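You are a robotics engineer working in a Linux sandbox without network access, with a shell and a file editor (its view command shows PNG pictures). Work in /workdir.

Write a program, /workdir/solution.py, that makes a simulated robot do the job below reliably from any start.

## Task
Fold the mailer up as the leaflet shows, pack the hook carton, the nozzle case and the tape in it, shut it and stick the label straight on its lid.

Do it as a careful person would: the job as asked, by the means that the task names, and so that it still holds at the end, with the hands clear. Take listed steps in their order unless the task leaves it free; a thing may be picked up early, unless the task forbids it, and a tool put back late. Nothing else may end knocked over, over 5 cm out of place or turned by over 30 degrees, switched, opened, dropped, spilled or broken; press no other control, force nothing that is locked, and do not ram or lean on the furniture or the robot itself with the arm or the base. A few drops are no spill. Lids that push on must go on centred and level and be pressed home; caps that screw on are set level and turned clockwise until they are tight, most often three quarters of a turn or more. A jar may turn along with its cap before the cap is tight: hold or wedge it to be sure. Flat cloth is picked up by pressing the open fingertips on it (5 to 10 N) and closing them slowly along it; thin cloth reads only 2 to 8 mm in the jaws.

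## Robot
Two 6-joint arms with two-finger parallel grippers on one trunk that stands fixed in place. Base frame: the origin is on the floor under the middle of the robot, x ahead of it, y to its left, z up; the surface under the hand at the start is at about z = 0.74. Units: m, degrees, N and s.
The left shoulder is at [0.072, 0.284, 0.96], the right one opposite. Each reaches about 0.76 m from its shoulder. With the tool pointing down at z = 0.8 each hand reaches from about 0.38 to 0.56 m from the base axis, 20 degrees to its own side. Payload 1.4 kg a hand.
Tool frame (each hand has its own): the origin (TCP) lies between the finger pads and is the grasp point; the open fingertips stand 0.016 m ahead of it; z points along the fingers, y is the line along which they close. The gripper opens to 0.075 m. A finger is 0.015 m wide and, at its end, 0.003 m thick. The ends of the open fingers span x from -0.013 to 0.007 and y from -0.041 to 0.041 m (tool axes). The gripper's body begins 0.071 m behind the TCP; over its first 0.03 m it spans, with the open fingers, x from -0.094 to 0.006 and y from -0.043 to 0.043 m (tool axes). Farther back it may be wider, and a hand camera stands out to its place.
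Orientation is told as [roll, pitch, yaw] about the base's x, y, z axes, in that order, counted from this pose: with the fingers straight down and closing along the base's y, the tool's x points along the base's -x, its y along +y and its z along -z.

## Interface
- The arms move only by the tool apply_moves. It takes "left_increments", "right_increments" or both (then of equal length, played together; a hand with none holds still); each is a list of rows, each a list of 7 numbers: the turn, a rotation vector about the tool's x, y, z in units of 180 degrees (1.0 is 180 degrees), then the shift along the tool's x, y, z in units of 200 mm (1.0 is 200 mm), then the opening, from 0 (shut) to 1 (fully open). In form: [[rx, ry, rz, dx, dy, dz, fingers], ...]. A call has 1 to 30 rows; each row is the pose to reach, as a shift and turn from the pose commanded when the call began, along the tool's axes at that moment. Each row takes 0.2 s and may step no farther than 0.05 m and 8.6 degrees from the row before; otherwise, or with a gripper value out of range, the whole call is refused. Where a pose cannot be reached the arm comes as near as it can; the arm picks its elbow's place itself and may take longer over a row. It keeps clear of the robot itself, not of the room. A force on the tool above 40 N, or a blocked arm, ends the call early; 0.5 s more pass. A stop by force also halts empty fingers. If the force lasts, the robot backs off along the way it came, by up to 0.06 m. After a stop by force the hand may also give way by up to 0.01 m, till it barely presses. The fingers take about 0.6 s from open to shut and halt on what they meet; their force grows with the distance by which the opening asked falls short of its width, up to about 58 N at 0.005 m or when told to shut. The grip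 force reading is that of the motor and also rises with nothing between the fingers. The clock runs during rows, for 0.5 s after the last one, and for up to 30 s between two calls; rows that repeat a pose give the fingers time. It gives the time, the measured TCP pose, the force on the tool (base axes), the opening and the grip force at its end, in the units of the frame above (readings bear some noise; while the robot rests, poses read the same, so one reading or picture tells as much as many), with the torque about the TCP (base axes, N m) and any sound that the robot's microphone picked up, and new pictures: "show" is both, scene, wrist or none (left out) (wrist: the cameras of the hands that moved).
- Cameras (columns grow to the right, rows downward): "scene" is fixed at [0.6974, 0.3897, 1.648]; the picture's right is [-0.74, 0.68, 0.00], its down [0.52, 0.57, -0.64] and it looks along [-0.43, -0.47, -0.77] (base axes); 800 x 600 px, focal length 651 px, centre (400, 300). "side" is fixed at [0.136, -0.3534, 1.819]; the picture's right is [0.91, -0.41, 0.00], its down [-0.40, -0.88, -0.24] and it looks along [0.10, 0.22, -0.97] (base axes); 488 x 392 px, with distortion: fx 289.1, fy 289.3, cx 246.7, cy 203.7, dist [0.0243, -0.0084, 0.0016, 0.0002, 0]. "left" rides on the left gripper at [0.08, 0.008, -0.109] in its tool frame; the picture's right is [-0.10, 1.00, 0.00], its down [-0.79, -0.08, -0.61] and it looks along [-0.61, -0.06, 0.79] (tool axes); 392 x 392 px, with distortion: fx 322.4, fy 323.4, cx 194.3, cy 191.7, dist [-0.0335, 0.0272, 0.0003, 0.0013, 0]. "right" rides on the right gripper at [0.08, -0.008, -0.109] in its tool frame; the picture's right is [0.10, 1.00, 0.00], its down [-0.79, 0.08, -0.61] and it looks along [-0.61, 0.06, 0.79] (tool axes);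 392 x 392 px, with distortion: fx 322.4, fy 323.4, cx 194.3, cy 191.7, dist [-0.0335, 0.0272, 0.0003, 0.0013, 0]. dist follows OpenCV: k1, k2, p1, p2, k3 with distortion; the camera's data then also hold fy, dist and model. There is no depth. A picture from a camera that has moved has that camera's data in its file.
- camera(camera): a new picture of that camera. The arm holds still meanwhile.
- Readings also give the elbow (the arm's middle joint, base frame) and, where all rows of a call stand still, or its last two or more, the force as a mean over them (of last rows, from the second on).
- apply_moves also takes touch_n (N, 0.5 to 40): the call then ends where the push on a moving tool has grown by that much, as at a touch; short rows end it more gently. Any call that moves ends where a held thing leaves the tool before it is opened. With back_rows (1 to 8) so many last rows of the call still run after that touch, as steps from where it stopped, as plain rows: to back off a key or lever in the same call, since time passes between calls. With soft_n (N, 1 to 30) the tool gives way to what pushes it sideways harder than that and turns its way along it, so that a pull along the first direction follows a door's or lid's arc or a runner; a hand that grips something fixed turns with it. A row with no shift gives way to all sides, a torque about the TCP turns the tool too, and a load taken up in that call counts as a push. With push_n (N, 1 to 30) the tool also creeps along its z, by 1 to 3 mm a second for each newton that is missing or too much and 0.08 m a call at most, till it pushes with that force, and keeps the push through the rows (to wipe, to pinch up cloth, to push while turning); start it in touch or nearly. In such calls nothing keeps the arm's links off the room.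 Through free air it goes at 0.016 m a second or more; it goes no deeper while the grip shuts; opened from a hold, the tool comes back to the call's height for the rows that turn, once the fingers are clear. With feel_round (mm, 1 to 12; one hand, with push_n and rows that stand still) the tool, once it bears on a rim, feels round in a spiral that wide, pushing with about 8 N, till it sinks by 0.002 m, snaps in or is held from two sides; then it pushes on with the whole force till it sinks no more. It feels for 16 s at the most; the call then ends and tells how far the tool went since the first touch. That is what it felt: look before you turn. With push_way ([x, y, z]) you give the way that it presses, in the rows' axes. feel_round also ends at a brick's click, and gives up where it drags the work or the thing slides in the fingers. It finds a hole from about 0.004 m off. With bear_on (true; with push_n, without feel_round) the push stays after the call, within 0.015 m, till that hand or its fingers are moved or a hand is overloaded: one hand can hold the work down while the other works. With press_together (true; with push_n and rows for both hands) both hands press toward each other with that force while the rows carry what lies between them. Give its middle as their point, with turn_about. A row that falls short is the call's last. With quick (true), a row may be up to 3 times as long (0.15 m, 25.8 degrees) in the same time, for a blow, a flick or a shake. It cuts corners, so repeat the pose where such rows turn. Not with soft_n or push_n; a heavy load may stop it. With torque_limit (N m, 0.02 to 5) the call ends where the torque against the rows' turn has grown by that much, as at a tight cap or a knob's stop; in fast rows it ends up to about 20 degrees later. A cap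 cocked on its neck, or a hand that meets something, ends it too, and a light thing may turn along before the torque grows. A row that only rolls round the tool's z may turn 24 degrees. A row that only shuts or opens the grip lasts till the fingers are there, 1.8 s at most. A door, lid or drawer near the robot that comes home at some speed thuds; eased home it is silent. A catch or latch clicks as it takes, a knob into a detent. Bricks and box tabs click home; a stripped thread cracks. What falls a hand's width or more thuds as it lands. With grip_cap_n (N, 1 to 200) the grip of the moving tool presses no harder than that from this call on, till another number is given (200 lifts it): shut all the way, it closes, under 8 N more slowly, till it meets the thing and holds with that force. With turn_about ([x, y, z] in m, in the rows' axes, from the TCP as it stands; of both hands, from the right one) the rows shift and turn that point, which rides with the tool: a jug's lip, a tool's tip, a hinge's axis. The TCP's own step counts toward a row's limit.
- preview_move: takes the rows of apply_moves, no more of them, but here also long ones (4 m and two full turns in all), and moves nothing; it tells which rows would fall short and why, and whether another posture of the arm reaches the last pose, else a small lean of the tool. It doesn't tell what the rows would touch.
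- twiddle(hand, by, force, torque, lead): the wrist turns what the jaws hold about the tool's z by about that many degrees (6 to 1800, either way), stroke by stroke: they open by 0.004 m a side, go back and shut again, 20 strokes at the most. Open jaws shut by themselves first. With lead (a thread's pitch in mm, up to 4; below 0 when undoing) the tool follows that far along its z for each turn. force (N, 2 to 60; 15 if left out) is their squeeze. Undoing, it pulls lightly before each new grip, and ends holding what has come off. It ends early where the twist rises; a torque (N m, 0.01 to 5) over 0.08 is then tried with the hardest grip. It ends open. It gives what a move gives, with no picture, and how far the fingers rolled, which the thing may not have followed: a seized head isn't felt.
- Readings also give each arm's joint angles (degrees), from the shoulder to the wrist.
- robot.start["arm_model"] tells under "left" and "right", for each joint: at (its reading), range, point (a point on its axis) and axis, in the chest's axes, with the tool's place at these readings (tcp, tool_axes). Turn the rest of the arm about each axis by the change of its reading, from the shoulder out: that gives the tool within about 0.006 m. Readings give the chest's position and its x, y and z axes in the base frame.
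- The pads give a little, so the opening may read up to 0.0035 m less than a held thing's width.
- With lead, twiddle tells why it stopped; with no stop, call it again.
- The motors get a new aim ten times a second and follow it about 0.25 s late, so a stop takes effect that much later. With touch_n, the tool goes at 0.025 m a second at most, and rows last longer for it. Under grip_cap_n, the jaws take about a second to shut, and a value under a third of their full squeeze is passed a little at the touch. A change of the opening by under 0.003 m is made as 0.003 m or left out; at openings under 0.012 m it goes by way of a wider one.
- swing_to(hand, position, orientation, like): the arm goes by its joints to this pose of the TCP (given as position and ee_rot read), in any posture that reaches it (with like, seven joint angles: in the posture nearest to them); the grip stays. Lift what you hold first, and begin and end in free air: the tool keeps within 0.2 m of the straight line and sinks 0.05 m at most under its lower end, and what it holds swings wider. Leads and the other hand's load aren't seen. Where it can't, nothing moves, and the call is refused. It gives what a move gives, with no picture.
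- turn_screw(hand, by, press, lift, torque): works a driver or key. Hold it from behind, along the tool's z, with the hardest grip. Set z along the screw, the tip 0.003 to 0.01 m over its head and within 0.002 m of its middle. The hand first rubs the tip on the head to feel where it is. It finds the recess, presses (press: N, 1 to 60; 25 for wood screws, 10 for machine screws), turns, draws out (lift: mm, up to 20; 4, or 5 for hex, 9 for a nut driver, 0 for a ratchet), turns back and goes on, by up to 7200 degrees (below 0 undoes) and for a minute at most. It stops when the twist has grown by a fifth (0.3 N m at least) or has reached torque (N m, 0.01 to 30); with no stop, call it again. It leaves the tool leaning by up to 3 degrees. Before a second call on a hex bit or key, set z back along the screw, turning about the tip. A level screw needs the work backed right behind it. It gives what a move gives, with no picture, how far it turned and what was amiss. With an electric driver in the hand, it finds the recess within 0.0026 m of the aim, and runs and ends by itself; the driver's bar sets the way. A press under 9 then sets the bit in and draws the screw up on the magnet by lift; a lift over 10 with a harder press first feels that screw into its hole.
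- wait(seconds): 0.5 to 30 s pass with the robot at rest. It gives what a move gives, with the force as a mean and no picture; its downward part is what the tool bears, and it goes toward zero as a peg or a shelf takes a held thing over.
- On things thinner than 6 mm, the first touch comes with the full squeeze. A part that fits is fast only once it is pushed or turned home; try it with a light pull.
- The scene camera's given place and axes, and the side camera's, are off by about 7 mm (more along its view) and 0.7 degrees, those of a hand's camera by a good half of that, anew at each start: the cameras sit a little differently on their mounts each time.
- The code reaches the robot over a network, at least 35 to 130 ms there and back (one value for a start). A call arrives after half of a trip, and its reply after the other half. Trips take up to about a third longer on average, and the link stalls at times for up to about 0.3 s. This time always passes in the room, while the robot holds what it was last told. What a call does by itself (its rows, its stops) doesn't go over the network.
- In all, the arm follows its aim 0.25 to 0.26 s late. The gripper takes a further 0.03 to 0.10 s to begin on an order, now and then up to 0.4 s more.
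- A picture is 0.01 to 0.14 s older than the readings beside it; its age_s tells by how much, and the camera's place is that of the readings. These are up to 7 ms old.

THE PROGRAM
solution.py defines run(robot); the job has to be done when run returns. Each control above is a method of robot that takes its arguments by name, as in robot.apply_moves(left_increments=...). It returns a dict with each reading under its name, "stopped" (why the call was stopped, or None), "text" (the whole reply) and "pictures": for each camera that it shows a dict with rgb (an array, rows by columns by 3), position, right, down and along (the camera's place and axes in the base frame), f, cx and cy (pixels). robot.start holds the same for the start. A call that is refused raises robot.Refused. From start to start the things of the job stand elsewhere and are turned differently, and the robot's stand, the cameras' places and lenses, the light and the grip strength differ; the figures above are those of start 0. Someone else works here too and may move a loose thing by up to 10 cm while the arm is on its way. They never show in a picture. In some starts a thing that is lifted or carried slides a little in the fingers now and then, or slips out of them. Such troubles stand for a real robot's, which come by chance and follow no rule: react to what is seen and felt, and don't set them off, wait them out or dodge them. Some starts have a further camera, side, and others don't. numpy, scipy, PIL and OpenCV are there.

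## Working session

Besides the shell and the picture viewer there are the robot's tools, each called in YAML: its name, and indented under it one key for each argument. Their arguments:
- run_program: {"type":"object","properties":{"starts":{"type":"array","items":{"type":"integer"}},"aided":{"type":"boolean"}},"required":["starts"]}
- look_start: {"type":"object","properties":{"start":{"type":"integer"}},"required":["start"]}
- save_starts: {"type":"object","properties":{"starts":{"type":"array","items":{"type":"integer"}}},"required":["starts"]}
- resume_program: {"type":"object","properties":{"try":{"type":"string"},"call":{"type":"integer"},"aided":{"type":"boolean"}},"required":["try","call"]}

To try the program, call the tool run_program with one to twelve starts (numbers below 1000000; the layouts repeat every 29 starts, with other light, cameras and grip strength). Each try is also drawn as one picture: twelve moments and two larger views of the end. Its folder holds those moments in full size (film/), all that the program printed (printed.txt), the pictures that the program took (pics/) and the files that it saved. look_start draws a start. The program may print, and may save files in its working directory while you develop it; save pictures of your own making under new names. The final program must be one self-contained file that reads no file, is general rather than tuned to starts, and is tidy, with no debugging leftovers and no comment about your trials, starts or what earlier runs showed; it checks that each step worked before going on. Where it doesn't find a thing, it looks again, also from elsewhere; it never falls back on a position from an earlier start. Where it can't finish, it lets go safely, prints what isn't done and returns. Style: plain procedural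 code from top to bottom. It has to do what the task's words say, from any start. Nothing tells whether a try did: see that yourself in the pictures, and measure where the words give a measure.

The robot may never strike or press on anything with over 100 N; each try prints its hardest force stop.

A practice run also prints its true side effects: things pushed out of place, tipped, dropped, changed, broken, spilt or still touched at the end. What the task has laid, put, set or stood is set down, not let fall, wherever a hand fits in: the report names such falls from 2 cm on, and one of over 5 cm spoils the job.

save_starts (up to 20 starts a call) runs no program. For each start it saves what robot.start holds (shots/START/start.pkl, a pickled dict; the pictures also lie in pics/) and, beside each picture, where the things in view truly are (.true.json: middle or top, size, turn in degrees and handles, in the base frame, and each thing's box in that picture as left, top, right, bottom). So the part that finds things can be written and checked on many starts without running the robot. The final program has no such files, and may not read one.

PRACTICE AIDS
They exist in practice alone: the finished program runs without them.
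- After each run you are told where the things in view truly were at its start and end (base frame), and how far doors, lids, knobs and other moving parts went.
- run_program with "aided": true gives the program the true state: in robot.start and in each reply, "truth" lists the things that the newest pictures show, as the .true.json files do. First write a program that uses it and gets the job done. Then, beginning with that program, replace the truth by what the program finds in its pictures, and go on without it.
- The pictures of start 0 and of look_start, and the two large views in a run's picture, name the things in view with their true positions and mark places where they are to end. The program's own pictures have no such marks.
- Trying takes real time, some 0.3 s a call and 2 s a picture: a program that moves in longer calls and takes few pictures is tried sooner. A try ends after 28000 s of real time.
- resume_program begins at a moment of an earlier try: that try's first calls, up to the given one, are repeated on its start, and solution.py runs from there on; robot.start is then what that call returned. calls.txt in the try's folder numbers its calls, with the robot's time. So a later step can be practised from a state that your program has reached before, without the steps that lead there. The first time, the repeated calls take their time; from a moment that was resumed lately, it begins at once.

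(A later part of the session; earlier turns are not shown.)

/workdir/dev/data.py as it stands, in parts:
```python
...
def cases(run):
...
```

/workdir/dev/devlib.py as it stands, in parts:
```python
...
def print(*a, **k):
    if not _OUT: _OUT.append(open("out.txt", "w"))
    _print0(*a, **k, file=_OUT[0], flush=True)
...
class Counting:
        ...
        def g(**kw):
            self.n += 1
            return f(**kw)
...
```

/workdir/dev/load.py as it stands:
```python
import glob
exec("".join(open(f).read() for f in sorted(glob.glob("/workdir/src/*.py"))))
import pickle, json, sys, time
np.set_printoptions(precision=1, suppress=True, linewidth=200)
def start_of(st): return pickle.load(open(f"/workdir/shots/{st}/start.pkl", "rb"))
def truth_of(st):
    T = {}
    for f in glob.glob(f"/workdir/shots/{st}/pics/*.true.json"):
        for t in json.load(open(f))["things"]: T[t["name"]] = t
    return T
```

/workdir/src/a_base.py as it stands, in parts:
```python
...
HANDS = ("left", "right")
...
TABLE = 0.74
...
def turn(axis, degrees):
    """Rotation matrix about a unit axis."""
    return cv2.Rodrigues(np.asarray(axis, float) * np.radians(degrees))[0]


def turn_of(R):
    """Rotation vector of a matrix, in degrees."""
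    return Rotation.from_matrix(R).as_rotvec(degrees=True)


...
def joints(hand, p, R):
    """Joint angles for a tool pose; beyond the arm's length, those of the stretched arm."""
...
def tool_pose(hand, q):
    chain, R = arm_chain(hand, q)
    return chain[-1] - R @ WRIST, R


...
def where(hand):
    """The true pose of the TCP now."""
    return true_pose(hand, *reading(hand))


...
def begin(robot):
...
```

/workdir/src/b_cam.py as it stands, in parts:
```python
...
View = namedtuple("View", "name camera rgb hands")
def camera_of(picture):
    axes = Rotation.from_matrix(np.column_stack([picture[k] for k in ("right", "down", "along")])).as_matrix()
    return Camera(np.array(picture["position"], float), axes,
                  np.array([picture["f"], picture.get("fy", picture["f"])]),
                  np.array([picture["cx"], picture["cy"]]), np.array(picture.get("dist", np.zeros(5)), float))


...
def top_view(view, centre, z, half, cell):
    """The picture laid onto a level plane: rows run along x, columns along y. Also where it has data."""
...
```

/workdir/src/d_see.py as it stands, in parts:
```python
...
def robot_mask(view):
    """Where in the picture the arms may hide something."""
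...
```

```bash
cd /workdir && cat > dev/t19.py <<'EOF'
exec(open("/workdir/dev/load.py").read())
D = pickle.load(open("runs/116_start1/stiff.pkl", "rb"))
def jac(hand, q):
    p, R = tool_pose(hand, q); J = []
    for e in np.eye(6):
        p1, R1 = tool_pose(hand, q + 0.01 * e); J.append(np.r_[(p1 - p), np.radians(turn_of(R1 @ R.T))] / np.radians(0.01))
    return np.array(J).T
A, B = [], []
for d in D:
    qc, qr = joints("right", *d["cmd"]), joints("right", *d["read"])
    tau = jac("right", qr).T @ np.r_[d["F"], d["M"]]
    A.append(np.radians(qr - qc)); B.append(tau)
    print(np.round(qr - qc, 2).tolist(), np.round(tau, 2).tolist(), d["F"], d["M"])
A, B = np.array(A), np.array(B)
for j in range(6):
    k, c = np.polyfit(A[:, j], B[:, j], 1); print(j, "k %.1f c %.2f res %.3f" % (k, c, np.std(B[:, j] - k * A[:, j] - c)))
EOF
python3 dev/t19.py
```

```text
[-0.35, -0.33, 0.53, -0.25, -0.47, -0.58] [-0.14, 0.2, 1.31, 0.9, 0.07, -0.14] [-3.3, -2.5, 0.9] [0.01, 0.01, 0.04]
[-0.27, -0.28, 0.59, -0.42, -0.56, -0.44] [-0.17, -0.4, -0.29, -0.08, 0.06, -0.02] [0.4, -0.3, 1.1] [0.01, 0.05, 0.01]
[-0.05, -0.76, 0.17, 0.81, 0.36, -0.41] [0.61, -4.58, -0.26, 0.85, 0.17, -0.15] [-8.3, -3.1, 17.4] [-0.02, 0.01, 0.0]
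[0.06, -1.2, -0.02, 1.58, 0.59, -0.63] [0.99, -7.84, -1.63, 0.69, 0.31, -0.14] [-10.7, -3.2, 27.6] [-0.07, 0.02, -0.06]
[0.13, -1.58, -0.14, 2.26, 0.7, -0.59] [1.46, -9.27, -2.91, 0.22, 0.18, -0.11] [-10.1, -1.5, 31.0] [-0.1, 0.1, -0.04]
[0.33, -1.41, 0.03, 3.28, 0.19, -0.77] [2.22, -9.49, -2.39, 0.74, -0.09, -0.07] [-12.8, -0.6, 32.7] [-0.18, 0.09, -0.09]
[0.19, -1.02, -0.47, 0.26, 2.15, -1.13] [0.79, -7.06, -1.57, 0.43, 0.45, -0.24] [-9.1, -3.2, 24.7] [-0.08, 0.03, 0.04]
[0.3, -1.39, -0.44, 1.06, -0.67, 0.05] [2.61, -8.68, -2.52, 0.12, -0.47, 0.16] [-12.3, 1.0, 29.1] [-0.05, -0.04, -0.13]
[0.14, -1.36, -0.41, 3.07, 2.95, -1.87] [0.94, -8.01, -1.44, 0.98, 0.64, -0.34] [-11.1, -3.9, 28.4] [-0.14, 0.0, 0.02]
[0.23, -0.75, -0.59, 1.65, 1.11, -0.75] [1.45, -5.66, -1.84, 0.13, -0.06, -0.05] [-6.8, 0.4, 18.8] [-0.14, 0.08, -0.03]
[-0.41, 0.29, -0.48, 0.35, 0.08, -0.57] [0.33, 0.52, 0.12, -0.15, -0.18, -0.0] [0.4, 1.0, -1.9] [0.03, -0.06, 0.07]
[-0.04, -0.22, 0.36, -0.31, 0.08, 0.04] [0.3, 0.38, 0.16, -0.06, -0.08, 0.07] [-0.1, 1.1, -1.3] [-0.02, -0.06, -0.09]
[-0.03, -0.19, 0.09, 0.1, 0.15, 0.16] [0.27, -0.77, -0.44, -0.07, -0.13, -0.01] [-0.4, 0.5, 2.3] [-0.04, 0.04, 0.02]
[-0.07, -0.62, -0.17, 0.95, 0.07, 0.16] [0.38, -3.83, 0.17, 1.03, -0.21, 0.16] [-7.8, -3.4, 15.1] [-0.13, -0.05, 0.03]
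[-0.0, -1.09, -0.42, 1.95, 0.07, 0.21] [0.06, -7.47, -1.32, 0.91, -0.13, 0.17] [-9.7, -5.3, 26.4] [-0.19, -0.11, -0.02]
[-0.05, -1.19, -0.49, 2.46, 0.05, 0.32] [-0.16, -8.76, -1.76, 0.9, -0.11, 0.15] [-10.3, -6.4, 30.6] [-0.15, -0.13, 0.01]
[0.07, -1.42, -0.15, 3.65, -0.57, 0.85] [0.28, -8.54, -1.17, 1.41, -0.38, 0.26] [-11.9, -6.0, 30.8] [-0.15, -0.1, 0.02]
[-0.26, -1.2, -0.51, 0.75, 0.11, 0.05] [-0.9, -9.28, -3.43, -0.18, 0.22, -0.04] [-5.7, -6.0, 29.9] [-0.19, -0.01, 0.0]
[0.15, -1.33, -0.21, 0.57, -1.63, 1.2] [0.58, -8.75, -2.46, 0.33, -0.69, 0.21] [-9.4, -3.4, 29.4] [-0.09, -0.03, -0.06]
[-0.38, -1.36, -0.17, 3.22, 1.24, 0.43] [-0.84, -8.16, -0.91, 1.39, 0.27, 0.16] [-10.6, -8.8, 29.8] [-0.1, -0.1, 0.04]
[0.01, -1.01, -0.25, 1.41, 0.21, 0.78] [0.19, -6.99, -2.73, -0.1, -0.2, 0.07] [-4.9, -2.1, 22.2] [-0.18, 0.01, -0.05]
[-0.12, 0.02, 0.31, -0.27, 0.08, -0.02] [0.19, 0.97, 1.1, 0.4, -0.04, 0.03] [-1.4, -0.3, -2.4] [0.03, -0.08, 0.02]
[-0.23, -0.12, 0.14, 0.09, -0.21, -0.3] [0.35, -0.2, -0.47, -0.19, -0.13, 0.09] [0.4, 1.5, 0.4] [-0.05, 0.07, -0.06]
[-0.12, -0.07, 0.34, -0.25, -0.21, -0.18] [0.1, -0.56, -0.22, -0.17, -0.04, 0.02] [-0.5, 0.0, 1.9] [-0.02, 0.04, 0.0]
[-0.11, -0.3, 0.09, -2.14, -0.21, -0.15] [-0.06, -1.44, -0.66, -0.57, 0.03, 0.03] [-0.6, -0.6, 4.3] [0.0, -0.02, 0.02]
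[-0.19, -0.21, -0.06, -3.3, -0.29, -0.11] [0.38, -1.69, -0.43, -0.57, -0.15, 0.02] [-2.2, -0.3, 5.6] [-0.04, -0.03, 0.04]
[-0.12, -0.41, -0.17, -3.57, -0.27, -0.0] [-0.32, -2.31, -1.04, -0.92, 0.13, 0.01] [-0.6, -1.4, 6.8] [-0.02, -0.01, 0.04]
[-0.01, 0.01, -0.08, -4.47, 0.01, 0.43] [0.43, -2.52, -1.06, -1.02, -0.16, 0.2] [-2.1, 0.2, 7.2] [0.06, -0.08, -0.07]
[-0.09, -0.07, -0.23, -4.34, -0.13, 0.21] [-0.44, -1.74, -1.53, -0.93, 0.18, 0.02] [2.0, -0.2, 3.8] [-0.01, -0.01, 0.04]
[-0.03, -0.04, -0.2, -4.24, 0.03, 0.48] [-0.27, -2.32, -1.19, -1.02, 0.12, 0.1] [-0.4, -0.9, 6.5] [0.02, -0.05, -0.04]
[-0.06, -0.06, -0.08, -4.44, -0.18, 0.18] [0.13, -2.23, -0.82, -0.87, -0.01, 0.04] [-1.8, -0.8, 6.6] [0.0, -0.11, 0.02]
[0.1, -0.1, -0.1, -3.17, 0.35, 0.46] [0.1, -1.26, -0.84, -0.61, -0.02, 0.13] [-0.1, 0.4, 3.1] [0.05, -0.06, -0.06]
[0.38, -0.06, 0.17, -0.01, 0.38, 0.37] [-0.05, 0.7, 0.49, 0.22, -0.0, 0.0] [0.4, 0.1, -2.2] [0.05, -0.02, 0.0]
0 k 146.7 c 0.43 res 0.549
1 k 355.6 c -0.24 res 1.079
2 k 137.1 c -0.81 res 0.838
3 k 14.8 c 0.14 res 0.331
4 k 13.9 c -0.05 res 0.158
5 k 10.9 c 0.04 res 0.065
```

```bash
cd /workdir && ls shots | tr '\n' ' '; ls shots/0 shots/0/pics; cat dev/load.py dev/show.py dev/obst.py; python3 -c "
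import json; d=json.load(open('shots/0/pics/000_scene.true.json'))
for t in (d if isinstance(d,list) else d['things']): 
    if not t['name'].startswith('mailer '): print(t)"
```

```text
0 1 10 11 12 13 14 15 16 17 18 19 2 20 21 22 23 24 25 26 27 28 3 4 5 6 7 8 9 shots/0:
pics
start.pkl

shots/0/pics:
000_left.json
000_left.png
000_left.true.json
000_right.json
000_right.png
000_right.true.json
000_scene.json
000_scene.png
000_scene.true.json
000_side.json
000_side.png
000_side.true.json
import glob
exec("".join(open(f).read() for f in sorted(glob.glob("/workdir/src/*.py"))))
import pickle, json, sys, time
np.set_printoptions(precision=1, suppress=True, linewidth=200)
def start_of(st): return pickle.load(open(f"/workdir/shots/{st}/start.pkl", "rb"))
def truth_of(st):
    T = {}
    for f in glob.glob(f"/workdir/shots/{st}/pics/*.true.json"):
        for t in json.load(open(f))["things"]: T[t["name"]] = t
    return T
import sys, pickle, cv2, numpy as np, glob
run = (glob.glob(f"/workdir/runs/{sys.argv[1]}") + sorted(glob.glob(f"/workdir/runs/{sys.argv[1]}_*")))[0]
L = pickle.load(open(run + "/log.pkl", "rb"))
if len(sys.argv) == 2:
    print([(i, e["tag"], e["name"]) for i, e in enumerate(L)]); sys.exit()
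idx = eval("list(" + sys.argv[2] + ")") if sys.argv[2] != "all" else range(len(L))
size = int(sys.argv[3]) if len(sys.argv) > 3 else 392
cols = int(sys.argv[4]) if len(sys.argv) > 4 else 4
sys.path.insert(0, "/workdir/dev"); exec(open("/workdir/dev/load.py").read())
ims = []
for i in idx:
    e = L[i]; im = e["rgb"][..., ::-1]
    if e["name"] in ("scene", "side"):
        cam = Camera(*e["cam"]); c = np.array([e["pose"][0] + 0.02, e["pose"][1], 0.8]); q = project(cam, c)
        r = cam.focal[0] * 0.22 / np.linalg.norm(c - cam.p)
        M = np.array([[size / 2 / r, 0, size / 2 - q[0] * size / 2 / r], [0, size / 2 / r, size / 2 - q[1] * size / 2 / r]])
        im = cv2.warpAffine(im, M, (size, size), flags=cv2.INTER_CUBIC)
    else: im = cv2.resize(im[::-1, ::-1], (size, size), interpolation=cv2.INTER_CUBIC)
    im = np.ascontiguousarray(im); cv2.putText(im, f"{i % len(L)} {e['tag']} {e['name']}", (3, 14), 0, 0.5, (0, 0, 255), 1); ims.append(im)
while len(ims) % cols and len(ims) > cols: ims.append(ims[0] * 0)
cv2.imwrite("/workdir/v/a.png", np.vstack([np.hstack(ims[i:i + cols]) for i in range(0, len(ims), cols)]))
exec(open("/workdir/dev/dry.py").read().split('if __name__')[0])
def rect(c, yaw, a, b): return np.asarray(c[:2]) + np.array([[a, b], [-a, b], [-a, -b], [a, -b]]) @ turn(Z, yaw)[:2, :2].T
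OBST = []
for s in range(29):
    T = truth_of(s); it = np.array([T[n]["centre"][:2] for n in GOODS]); c = it.mean(0)
    d = max((a - b for a in it for b in it), key=np.linalg.norm); l = T["label"]; ly = l["yaw"] + 90
    OBST.append((rect(c, np.degrees(np.arctan2(d[1], d[0])), 0.13, 0.065), rect(np.array(l["centre"]) + turn(Z, ly) @ [0.0255, 0, 0], ly, 0.071, 0.06)))
def depth(poly, P):
    """signed distance (m) of points from a convex polygon"""
    d = np.roll(poly, -1, 0) - poly; n = np.c_[d[:, 1], -d[:, 0]] / np.linalg.norm(d, axis=1)[:, None]
    return ((P[:, None] - poly) * n).sum(-1).max(1)
def world(pose, pts): return np.asarray(pts) / 1000 @ turn(Z, pose[2])[:2, :2].T + pose[:2]
def seg(*cs): return np.vstack([np.linspace(a, b, max(2, int(np.linalg.norm(np.subtract(a, b)) / 12))) for a, b in zip(cs, cs[1:])])
LP = seg((-55, 93), (-48, 227), (48, 227), (55, 93)); RP = LP * [1, -1]
if __name__ == "__main__":
    dry()
    ims = []
    for s in range(29):
        tray, feed = OBST[s]; im = np.full((190, 260, 3), 255, np.uint8); px = lambda P: np.int32(np.c_[130 - P[:, 1] / 0.005, 190 - P[:, 0] / 0.0042])
        px = lambda P: np.int32(np.c_[130 - P[:, 1] / 0.005, 190 - P[:, 0] / 0.005 + 10])
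        cv2.fillPoly(im, [px(tray)], (60, 60, 60)); cv2.fillPoly(im, [px(feed)], (200, 100, 0))
        side = np.array([c for l in OUTLINE for c in l]); cv2.polylines(im, [px(world(POSES[s], np.vstack([side, side[::-1] * [1, -1]])))], True, (30, 110, 170))
        for x in (0.35, 0.45): cv2.line(im, tuple(px(np.array([[x, 0.6]]))[0].tolist()), tuple(px(np.array([[x, -0.6]]))[0].tolist()), (0, 200, 0))
        cv2.putText(im, str(s), (3, 16), 0, 0.6, (0, 0, 255), 2); ims.append(im[40:])
        cv2.putText(ims[-1], str(s), (3, 16), 0, 0.6, (0, 0, 255), 2)
    ims.append(ims[0] * 0); cv2.imwrite("v/a.png", np.vstack([np.hstack(ims[i:i + 5]) for i in range(0, 30, 5)]))
    ys = np.arange(-0.18, 0.121, 0.03); print(" " * 17, " ".join("%6.2f" % y for y in ys))
    for n in ("flap", "wings", "shut", "label"): table(n, (0.39, 0.42, 0.45), ys, (-15, 0, 12))
    print([ "%d:%.0f%s/%.0f" % (s, *stage_room("take back", POSES[s])) for s in range(29)])
{'name': 'mailer', 'centre': [0.306, -0.111, 0.741], 'size': [0.186, 0.108, 0.003], 'yaw': -69.0, 'tilt': 0, 'foot_top_z': [0.74, 0.743], 'box': [321, 314, 449, 404]}
{'name': 'hook carton', 'centre': [0.335, -0.547, 0.752], 'size': [0.075, 0.048, 0.016], 'yaw': 154.0, 'tilt': 0, 'foot_top_z': [0.744, 0.76], 'box': [209, 213, 251, 242]}
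{'name': 'nozzle case', 'centre': [0.375, -0.477, 0.752], 'size': [0.062, 0.04, 0.016], 'yaw': 144.0, 'tilt': 0, 'foot_top_z': [0.744, 0.76], 'box': [213, 244, 249, 267]}
{'name': 'tape', 'centre': [0.415, -0.407, 0.752], 'size': [0.049, 0.049, 0.016], 'yaw': -30.0, 'tilt': 0, 'foot_top_z': [0.744, 0.76], 'box': [219, 274, 248, 300]}
{'name': 'label', 'centre': [0.34, 0.284, 0.815], 'size': [0.1, 0.091, 0.0], 'yaw': -98.0, 'tilt': 0, 'foot_top_z': [0.814, 0.816], 'box': [512, 478, 620, 582]}
{'name': 'order tray', 'centre': [0.375, -0.477, 0.746], 'size': [0.13, 0.26, 0.012], 'yaw': 150.0, 'tilt': 0, 'foot_top_z': [0.74, 0.752], 'box': [196, 206, 272, 316]}
```

View /workdir/shots/3/pics/000_scene.png

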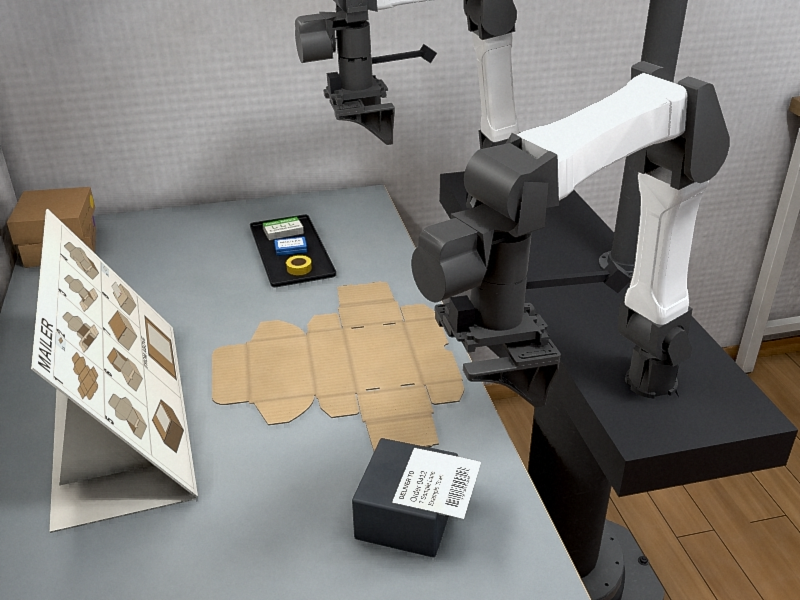

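```bash
cd /workdir && cat > dev/t20.py <<'EOF'
exec(open("/workdir/dev/load.py").read())
ims = []
for run in ("115_start1", "115_start21"):
    L = pickle.load(open(f"runs/{run}/log.pkl", "rb"))
    for i, e in enumerate(L):
        if e["tag"].startswith("find") and e["name"] in HANDS:
            print(run, i, e["tag"], e["name"]); ims.append(e["rgb"][::-1, ::-1, ::-1])
cv2.imwrite("v/a.png", np.vstack([np.hstack(ims[:4]), np.hstack(ims[4:8])]))
EOF
python3 dev/t20.py
```

```text
115_start1 106 find hook carton right
115_start1 113 find nozzle case right
115_start1 120 find tape right
115_start1 177 find label left
115_start21 101 find hook carton right
115_start21 108 find nozzle case right
115_start21 115 find tape right
115_start21 172 find label left
```

View /workdir/v/a.png

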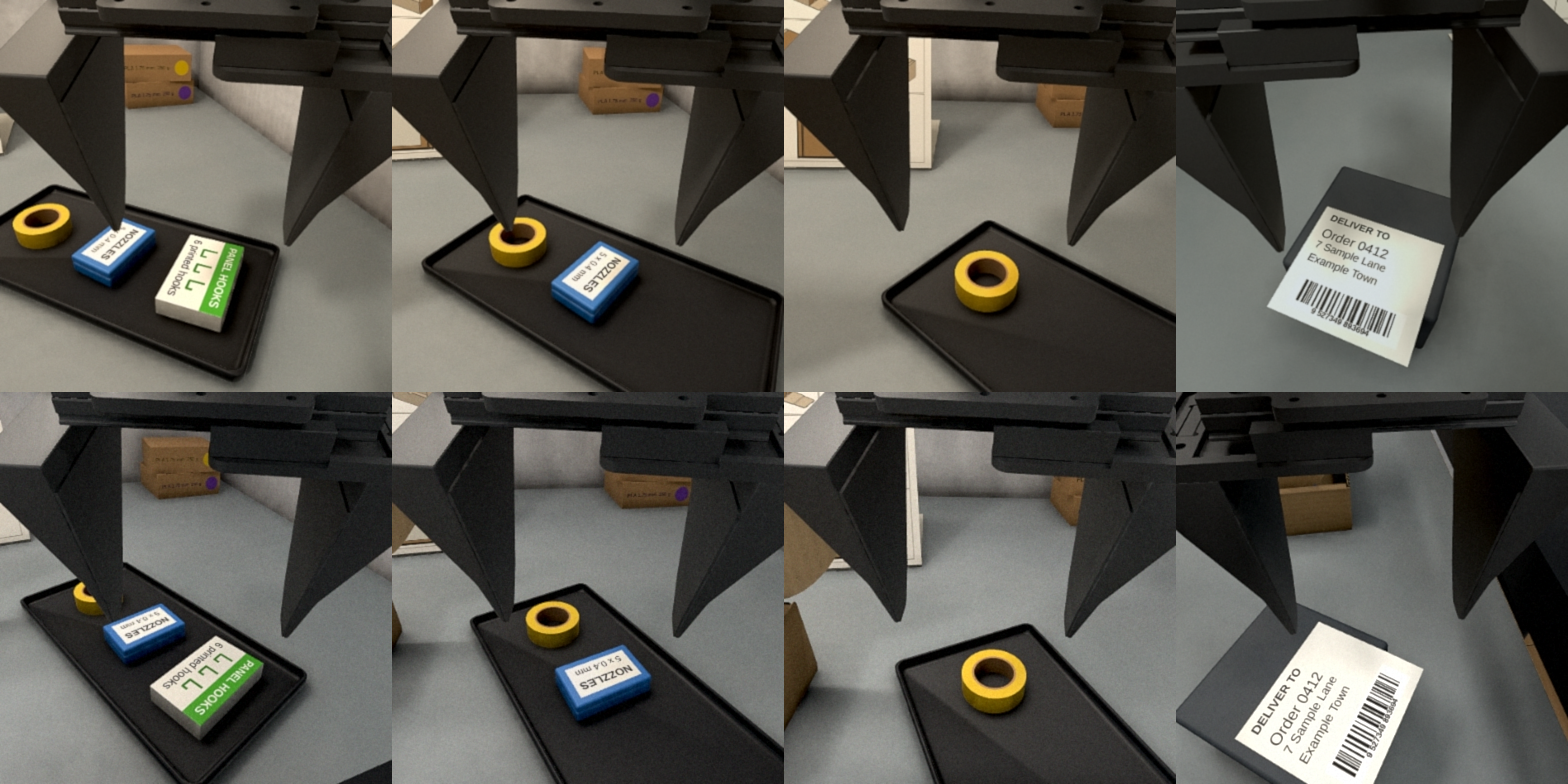

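```bash
cd /workdir && cat > dev/t21.py <<'EOF'
exec(open("/workdir/dev/data.py").read())
ims = []
for run in ("115_start21",):
  for c in cases(run):
    if c["tag"].startswith("find"):
        name = c["tag"][5:]; t = c["T"][name]; a, g = c["ck"]["anchor"], c["ck"]["gauge"]
        p = np.r_[a[:2] + g[:2], 0] + turn(Z, g[2]) @ (np.array(t["centre"]) - np.r_[a[:2], 0]); yaw = t["yaw"] + g[2]
        col = []
        for v in (c["views"][-1], c["views"][0]):
            half = 0.11 if name == "label" else 0.05
            rgb, seen = top_view(v, p, t["foot_top_z"][1], half, half / 200)
            M = cv2.getRotationMatrix2D((200, 200), -yaw, 1); im = cv2.warpAffine(np.uint8(rgb), M, (401, 401))[..., ::-1].copy()
            for k in range(-10, 11):
                q = int(200 + k * 0.01 / half * 200); cv2.line(im, (q, 195), (q, 205), (0, 0, 255)); cv2.line(im, (195, q), (205, q), (0, 0, 255))
            col.append(im)
        ims.append(np.vstack(col))
cv2.imwrite("v/a.png", np.hstack(ims))
EOF
python3 dev/t21.py
```

```text
(no output)
```

View /workdir/v/a.png

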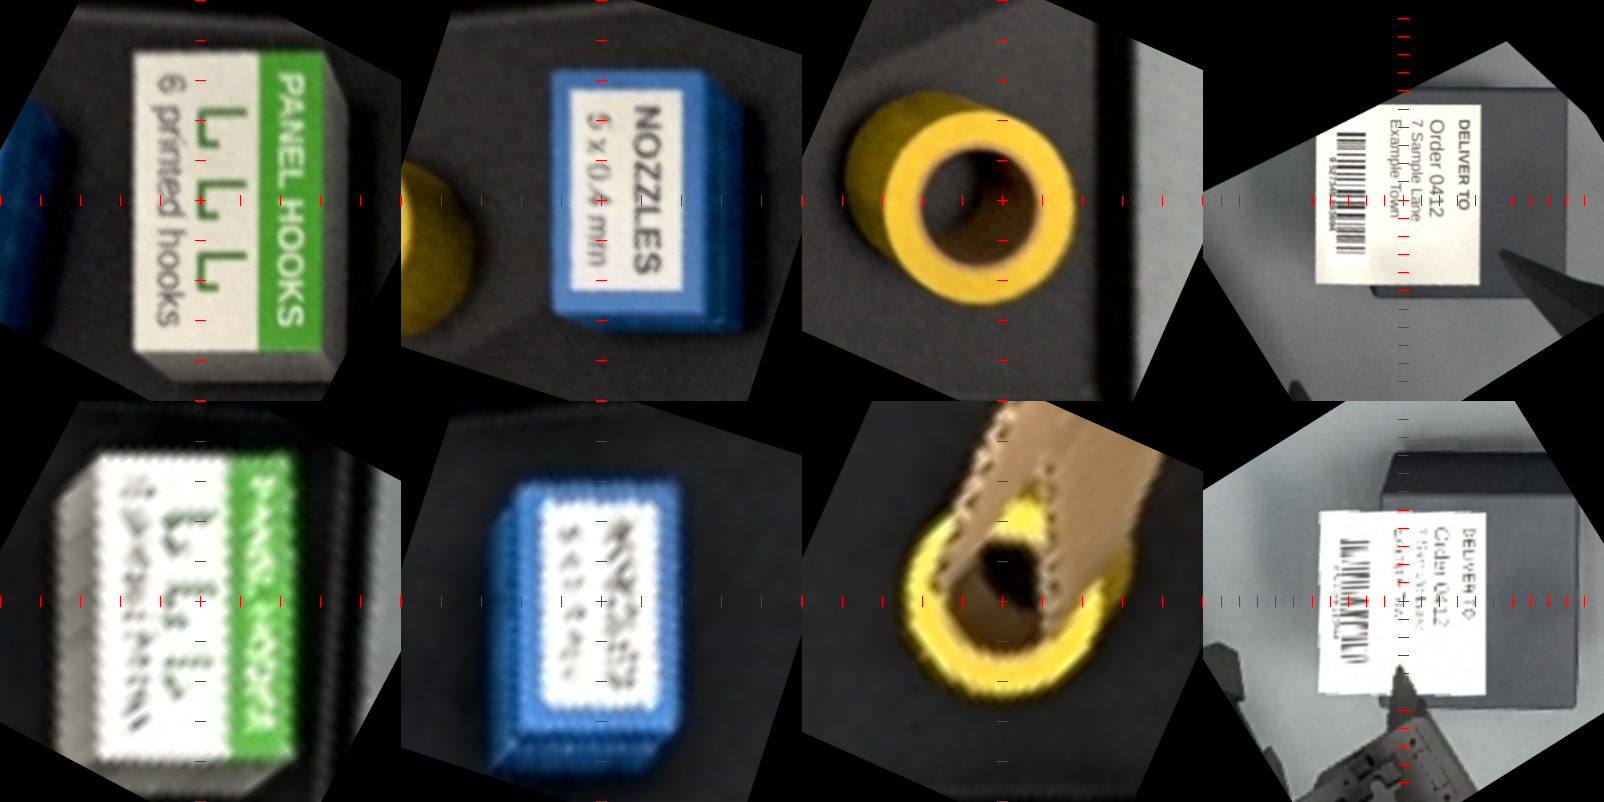

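```bash
cd /workdir && cat > src/d_spot.py <<'EOF'


# ---------------------------------------------------------------- seeing the other things

def patch(u0, u1, v0, v1):
    return np.array([(u0, v0), (u1, v0), (u1, v1), (u0, v1)], float)


def disc(radius):
    return radius * np.array([turn(Z, angle)[:2, 0] for angle in range(0, 360, 15)])


FEEDER = 75  # height of the label on it, mm
TRAY_TOP, FEEDER_TOP, LABEL = patch(-130, 130, -65, 65), patch(-15, 95, -58, 58), patch(-45.5, 45.5, -50, 50)
# For each thing the height of its top (mm), the yaws to try, and for each shade the patches that it covers or shuns.
LOOKS = {
    "tray": (8, range(0, 180, 4), {"dark": [(patch(-145, 145, -80, 80), -1.5), (TRAY_TOP, 1)]}),
    "label": (FEEDER, range(-60, 61, 3), {"white": [(LABEL * 1.25, -1), (LABEL, 1)], "dark": [(FEEDER_TOP, 1), (LABEL, 0)]}),
    "hook carton": (20, range(0, 360, 5), {"green": [(patch(-44, 44, 3, 30), -0.5), (patch(-37.5, 37.5, 8, 24), 1)],
                                           "white": [(patch(-37.5, 37.5, -24, 8), 1)]}),
    "nozzle case": (20, range(0, 180, 5), {"blue": [(patch(-31, 31, -20, 20), 1), (patch(-25, 25, -14, 14), -1)],
                                           "white": [(patch(-25, 25, -14, 14), 1)]}),
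    "tape": (20, [0], {"yellow": [(disc(40), -0.3), (disc(24.5), 1), (disc(15), -1)]})}


def shades(rgb, seen):
    """How far each spot of a top view has each shade, from 0 to 1."""
    (r, g, b), least = rgb.transpose(2, 0, 1), rgb.min(-1)
    ramps = {"green": 7 * (g - np.maximum(r, b)) / (g + 20) - 0.4,
             "blue": 7 * (b - r) / (b + 20) - 1.7,
             "yellow": np.minimum(8 * (np.minimum(r, g) - b) / (g + 20) - 3, g / 60 - 1.2),
             "white": 2 * least / (np.percentile(least[seen], 99.8) + 1) - 0.8,
             "dark": 4 - 5 * rgb.mean(-1) / (np.percentile(rgb[seen], 60) + 1)}
    return {shade: np.float32(np.clip(ramp, 0, 1) * seen) for shade, ramp in ramps.items()}


def spot(view, name, centre, half, cell, yaws=None):
    """Slide a thing's stencils over a top view. Gives how well they fit at best (0 to 1), and its x, y and yaw there."""
    height, all_yaws, stencils = LOOKS[name]
    masked = np.dstack([view.rgb, np.uint8(~robot_mask(view)) * 255])
    top, _ = top_view(view._replace(rgb=masked), centre, TABLE + height / 1000, half, cell)
    seen, best = top[..., 3] > 250, (0, None)
    if seen.sum() < 100:
        return best
    shade = shades(top[..., :3], seen)
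    for yaw in all_yaws if yaws is None else yaws:
        score = 1
        for colour, patches in stencils.items():
            middle = int(max(np.linalg.norm(outline, axis=1).max() for outline, _ in patches) / 1000 / cell) + 2
            stencil = np.zeros((8 * middle + 4,) * 2, np.float32)
            for outline, weight in patches:
                corners = (outline @ turn(Z, yaw)[:2, :2].T / 1000 / cell + middle) * 4 + 1.5
                cv2.fillPoly(stencil, [np.int32(corners[:, ::-1] * 16)], weight, shift=4)
            stencil = cv2.resize(stencil, None, fx=0.25, fy=0.25, interpolation=cv2.INTER_AREA)
            cover = cv2.filter2D(shade[colour], -1, stencil / stencil[stencil > 0].sum(), borderType=cv2.BORDER_CONSTANT)
            score = score * np.maximum(cover, 0) ** (1 / len(stencils))
        if score.max() > best[0]:
            index = np.array(np.unravel_index(score.argmax(), score.shape))
            best = (score.max(), np.r_[centre[:2] + (index - len(score) // 2) * cell, yaw])
    return best


def spot_anywhere(views, name):
    """The best fit of a thing on the table in any of these views."""
    cell = 0.005 if name in ("tray", "label") else 0.003
    return max((spot(view, name, np.array([0.6, 0.3 if name == "label" else -0.25]), 0.42, cell) for view in views),
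               key=lambda found: found[0])
EOF
sed -i '/^FEEDER = 75/d' src/i_label.py
cat > dev/t22.py <<'EOF'
exec(open("/workdir/dev/load.py").read())
class R: pass
for st in range(int(sys.argv[1]), int(sys.argv[2])):
    r = R(); r.start = start_of(st); begin(r); T = truth_of(st)
    hands = {h: (*where(h), 0.075) for h in HANDS}
    V = {n: View(n, camera_of(p), p["rgb"], hands) for n, p in r.start["pictures"].items()}
    if "order tray" not in T: T["order tray"] = T["nozzle case"]
    line = "%2d" % st; t0 = time.time()
    for name in LOOKS:
        t = T["order tray" if name == "tray" else name]; line += " |" + name[:4]
        for n in ("scene", "side"):
            s, p = spot_anywhere([V[n]], name)
            if p is None: line += " none"; continue
            dy = (p[2] - t["yaw"] - (90 if name in ("tray", "label") else 0) + 90) % 180 - 90
            line += " %.2f/%.0f" % (s, np.hypot(*(p[:2] - t["centre"][:2])) * 1000) + ("" if name == "tape" or abs(dy) < 5 else "/%.0f°" % dy)
    print(line, "%.1fs" % (time.time() - t0))
EOF
python3 dev/t22.py 0 29
```

```text
 0 |tray 0.59/30 0.58/539/-24° |labe 0.85/23 0.49/205/65° |hook 0.78/27 0.83/4 |nozz 0.82/25 0.24/51/-79° |tape 0.79/27 0.04/513 3.0s
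 1 |tray 0.70/447/34° 0.78/545/50° |labe 0.87/30 0.85/6 |hook none 0.78/8 |nozz none 0.79/8 |tape 0.52/46 0.76/8 2.8s
 2 |tray 0.55/33 0.67/501/76° |labe 0.84/13 0.52/17 |hook 0.88/19 0.15/68/-41° |nozz 0.91/20 0.07/56/-6° |tape 0.78/21 0.56/9 2.9s
 3 |tray 0.65/32 0.52/287/85° |labe 0.84/3 0.81/4 |hook 0.76/11 none |nozz 0.86/9 0.37/12 |tape 0.67/9 0.83/10 2.9s
 4 |tray 0.57/5/7° 0.73/591/35° |labe 0.91/7 0.81/13 |hook 0.86/10 none |nozz 0.87/9 none |tape 0.83/9 none 3.0s
 5 |tray 0.63/22 0.76/569/18° |labe 0.87/3 0.88/9 |hook 0.80/18 none |nozz 0.76/19 none |tape 0.78/21 0.12/646 2.9s
 6 |tray 0.53/22 0.47/528/56° |labe 0.84/14 0.73/9 |hook 0.83/28 none |nozz 0.85/34 0.00/487/-68° |tape 0.77/29 0.13/629 3.0s
 7 |tray 0.63/578/82° 0.62/399/82° |labe 0.83/6 0.60/26/56° |hook 0.84/4 0.81/10 |nozz 0.84/6 0.77/9 |tape 0.76/5 0.67/8 2.9s
 8 |tray 0.60/17 0.63/3/8° |labe 0.55/525/46° 0.86/4 |hook 0.87/16 0.82/6 |nozz 0.85/16 0.84/6 |tape 0.86/16 0.75/5 3.0s
 9 |tray 0.72/550/-9° 0.72/550/-9° |labe 0.83/9 0.81/19 |hook 0.85/4 0.82/34 |nozz 0.80/6 0.63/34 |tape 0.66/6 0.51/37 2.9s
10 |tray 0.67/638/-65° 0.70/638/-61° |labe 0.88/9 0.85/4 |hook 0.84/26 0.80/11 |nozz 0.67/27 0.70/9 |tape 0.75/26 0.55/11 3.0s
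11 |tray 0.64/460/-38° 0.66/18/6° |labe 0.87/11 0.86/5 |hook 0.82/14 0.81/14 |nozz 0.22/70/-43° 0.85/16 |tape 0.22/491 0.65/17 2.9s
12 |tray 0.73/597/62° 0.61/99/14° |labe 0.89/4 0.52/496/35° |hook 0.33/19/-6° none |nozz 0.47/6 0.52/11 |tape 0.84/8 0.85/8 3.0s
13 |tray 0.60/460 0.55/10/10° |labe 0.84/5 0.86/1 |hook 0.69/15 0.87/1 |nozz 0.09/159 0.77/4 |tape none 0.51/5 3.0s
14 |tray 0.82/454/-24° 0.77/439/-20° |labe 0.86/9 0.82/18 |hook 0.73/12 none |nozz 0.81/9 none |tape 0.79/10 0.12/598 3.0s
15 |tray 0.59/447/-48° 0.60/419/-52° |labe 0.83/14 0.74/16/63° |hook none none |nozz 0.42/23 0.04/101 |tape 0.75/21 0.28/24 2.9s
16 |tray 0.76/454/5° 0.51/39 |labe 0.87/18 0.81/14 |hook 0.83/31 none |nozz 0.78/33 0.56/13 |tape 0.78/34 0.46/18 3.0s
17 |tray 0.67/575/-33° 0.54/5/-5° |labe 0.79/11 0.85/1 |hook 0.77/18 0.85/3 |nozz 0.57/18 0.69/1 |tape 0.26/22 0.46/2 2.9s
18 |tray 0.68/40 0.71/544/87° |labe 0.81/14 0.86/2 |hook 0.83/38 none |nozz 0.81/37 0.55/8/6° |tape 0.70/35 0.10/582 2.9s
19 |tray 0.61/475 0.66/25/8° |labe 0.87/3 0.85/18 |hook 0.87/13 0.84/26 |nozz 0.01/430/49° 0.81/24 |tape 0.19/582 0.47/27 2.9s
20 |tray 0.64/58/5° 0.55/9/5° |labe 0.89/5 0.87/5 |hook 0.06/630/-74° 0.77/8 |nozz 0.81/12 0.82/9 |tape 0.80/9 0.68/9 2.9s
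21 |tray 0.64/14 0.65/543/-24° |labe 0.89/5 0.52/503/47° |hook 0.70/9 none |nozz 0.91/6 0.02/69/-18° |tape 0.82/8 0.43/1 2.9s
22 |tray 0.72/478/47° 0.81/403/47° |labe 0.86/17 0.85/13 |hook 0.89/27 0.01/80/-36° |nozz 0.81/30 none |tape 0.83/28 0.13/495 3.0s
23 |tray 0.58/427/-36° 0.57/20 |labe 0.85/5 0.86/3 |hook 0.03/44/-18° 0.79/5 |nozz 0.71/13 0.77/3 |tape 0.75/11 0.68/4 2.9s
24 |tray 0.54/19/-7° 0.65/540/81° |labe 0.84/8 0.61/9/84° |hook 0.75/17 0.65/11 |nozz 0.73/18 none |tape 0.78/17 0.69/4 3.0s
25 |tray 0.52/79/-15° 0.60/50/5° |labe 0.84/21 0.86/10 |hook 0.04/142/-72° 0.71/8 |nozz 0.24/36/-87° 0.66/16/-7° |tape 0.64/39 0.62/14 3.0s
26 |tray 0.75/412/-46° 0.81/456/-42° |labe 0.44/292/-72° 0.88/9 |hook 0.82/18 0.81/10 |nozz 0.85/21 0.72/11 |tape 0.86/24 0.50/9 3.0s
27 |tray 0.63/415/31° 0.58/391/23° |labe 0.87/11 0.83/13 |hook 0.63/37/11° 0.54/5/16° |nozz 0.61/31 0.33/9/-89° |tape 0.79/27 0.27/13 3.0s
28 |tray 0.70/9/7° 0.68/11/7° |labe 0.88/4 0.76/11 |hook 0.85/5 0.79/10 |nozz 0.90/6 0.82/12 |tape 0.84/7 0.34/8 3.0s
```

```bash
cd /workdir && python3 - <<'EOF'
s = open("src/d_spot.py").read()
s = s.replace('''{"dark": [(patch(-145, 145, -80, 80), -1.5), (TRAY_TOP, 1)]}),''', '''{"dark": [(TRAY_TOP, 1)], "light": [(patch(-145, 145, -80, 80), 1), (TRAY_TOP, 0)]}),''')
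s = s.replace('''             "dark": 4 - 5 * rgb.mean(-1) / (np.percentile(rgb[seen], 60) + 1)}
''', '''             "dark": 4 - 5 * rgb.mean(-1) / (np.percentile(rgb[seen], 60) + 1)}
    ramps["light"] = 1 - ramps["dark"]
''')
open("src/d_spot.py", "w").write(s)
s = open("dev/t22.py").read()
s = s.replace("for name in LOOKS:", "for name in sys.argv[3].split(','):")
s = s.replace("s, p = spot_anywhere([V[n]], name)", "s, p = spot_anywhere([V[n]], name) if name != 'tray' else spot(V[n], name, np.array(T['tape']['centre']), 0.25, 0.005)")
s = s.replace('("scene", "side")', '("scene", "side", "right")')
open("dev/t22.py", "w").write(s)
EOF
python3 dev/t22.py 0 29 tray | cut -c1-70 | paste - - 
```

```text
 0 |tray 0.74/28 0.55/78/-76° 0.64/54 0.4s	 1 |tray 0.43/145/86° 0.78/6/6° 0.35/100/-66° 0.4s
 2 |tray 0.70/19/8° 0.45/59 0.59/10/12° 0.4s	 3 |tray 0.77/45 0.59/100/53° 0.62/34/-35° 0.4s
 4 |tray 0.80/10/7° 0.26/238/47° 0.63/27/11° 0.4s	 5 |tray 0.78/22 0.48/251/34° 0.48/75/-58° 0.4s
 6 |tray 0.68/19 0.54/289/-72° 0.60/13/-8° 0.4s	 7 |tray 0.71/8/6° 0.73/9/6° 0.62/40 0.4s
 8 |tray 0.64/13 0.76/7/8° 0.52/68/12° 0.4s	 9 |tray 0.76/7/7° 0.75/23/7° 0.39/109/-85° 0.4s
10 |tray 0.68/49/-25° 0.71/9/7° 0.21/143/-61° 0.4s	11 |tray 0.38/114/54° 0.79/13/6° 0.74/21/6° 0.4s
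12 |tray 0.52/71/30° 0.67/114/-70° 0.33/113/22° 0.4s	13 |tray 0.37/93/-86° 0.70/1/6° 0.52/286/-86° 0.4s
14 |tray 0.61/16 0.37/126/-84° 0.55/89/-76° 0.4s	15 |tray 0.64/91/-68° 0.57/85/-56° 0.45/77/-12° 0.4s
16 |tray 0.77/31 0.60/110 0.44/250/5° 0.4s	17 |tray 0.47/45/-13° 0.69/4 0.47/10 0.4s
18 |tray 0.80/39 0.34/134/43° 0.64/9 0.4s	19 |tray 0.39/122/72° 0.73/28/8° 0.55/77/8° 0.4s
20 |tray 0.60/64/45° 0.70/9/9° 0.50/26/5° 0.4s	21 |tray 0.73/64 0.46/120/-44° 0.65/11 0.4s
22 |tray 0.72/24/7° 0.23/278/51° 0.46/115/-53° 0.4s	23 |tray 0.68/48/-32° 0.72/32/8° 0.37/26/-16° 0.4s
24 |tray 0.69/17/-7° 0.60/46/-19° 0.53/77/89° 0.4s	25 |tray 0.49/88 0.69/40/5° 0.63/74/-11° 0.4s
26 |tray 0.75/29 0.78/13 0.57/36/10° 0.4s	27 |tray 0.66/79/27° 0.57/66/27° 0.46/100/71° 0.4s
28 |tray 0.74/6/7° 0.75/14 0.45/54 0.4s	
```

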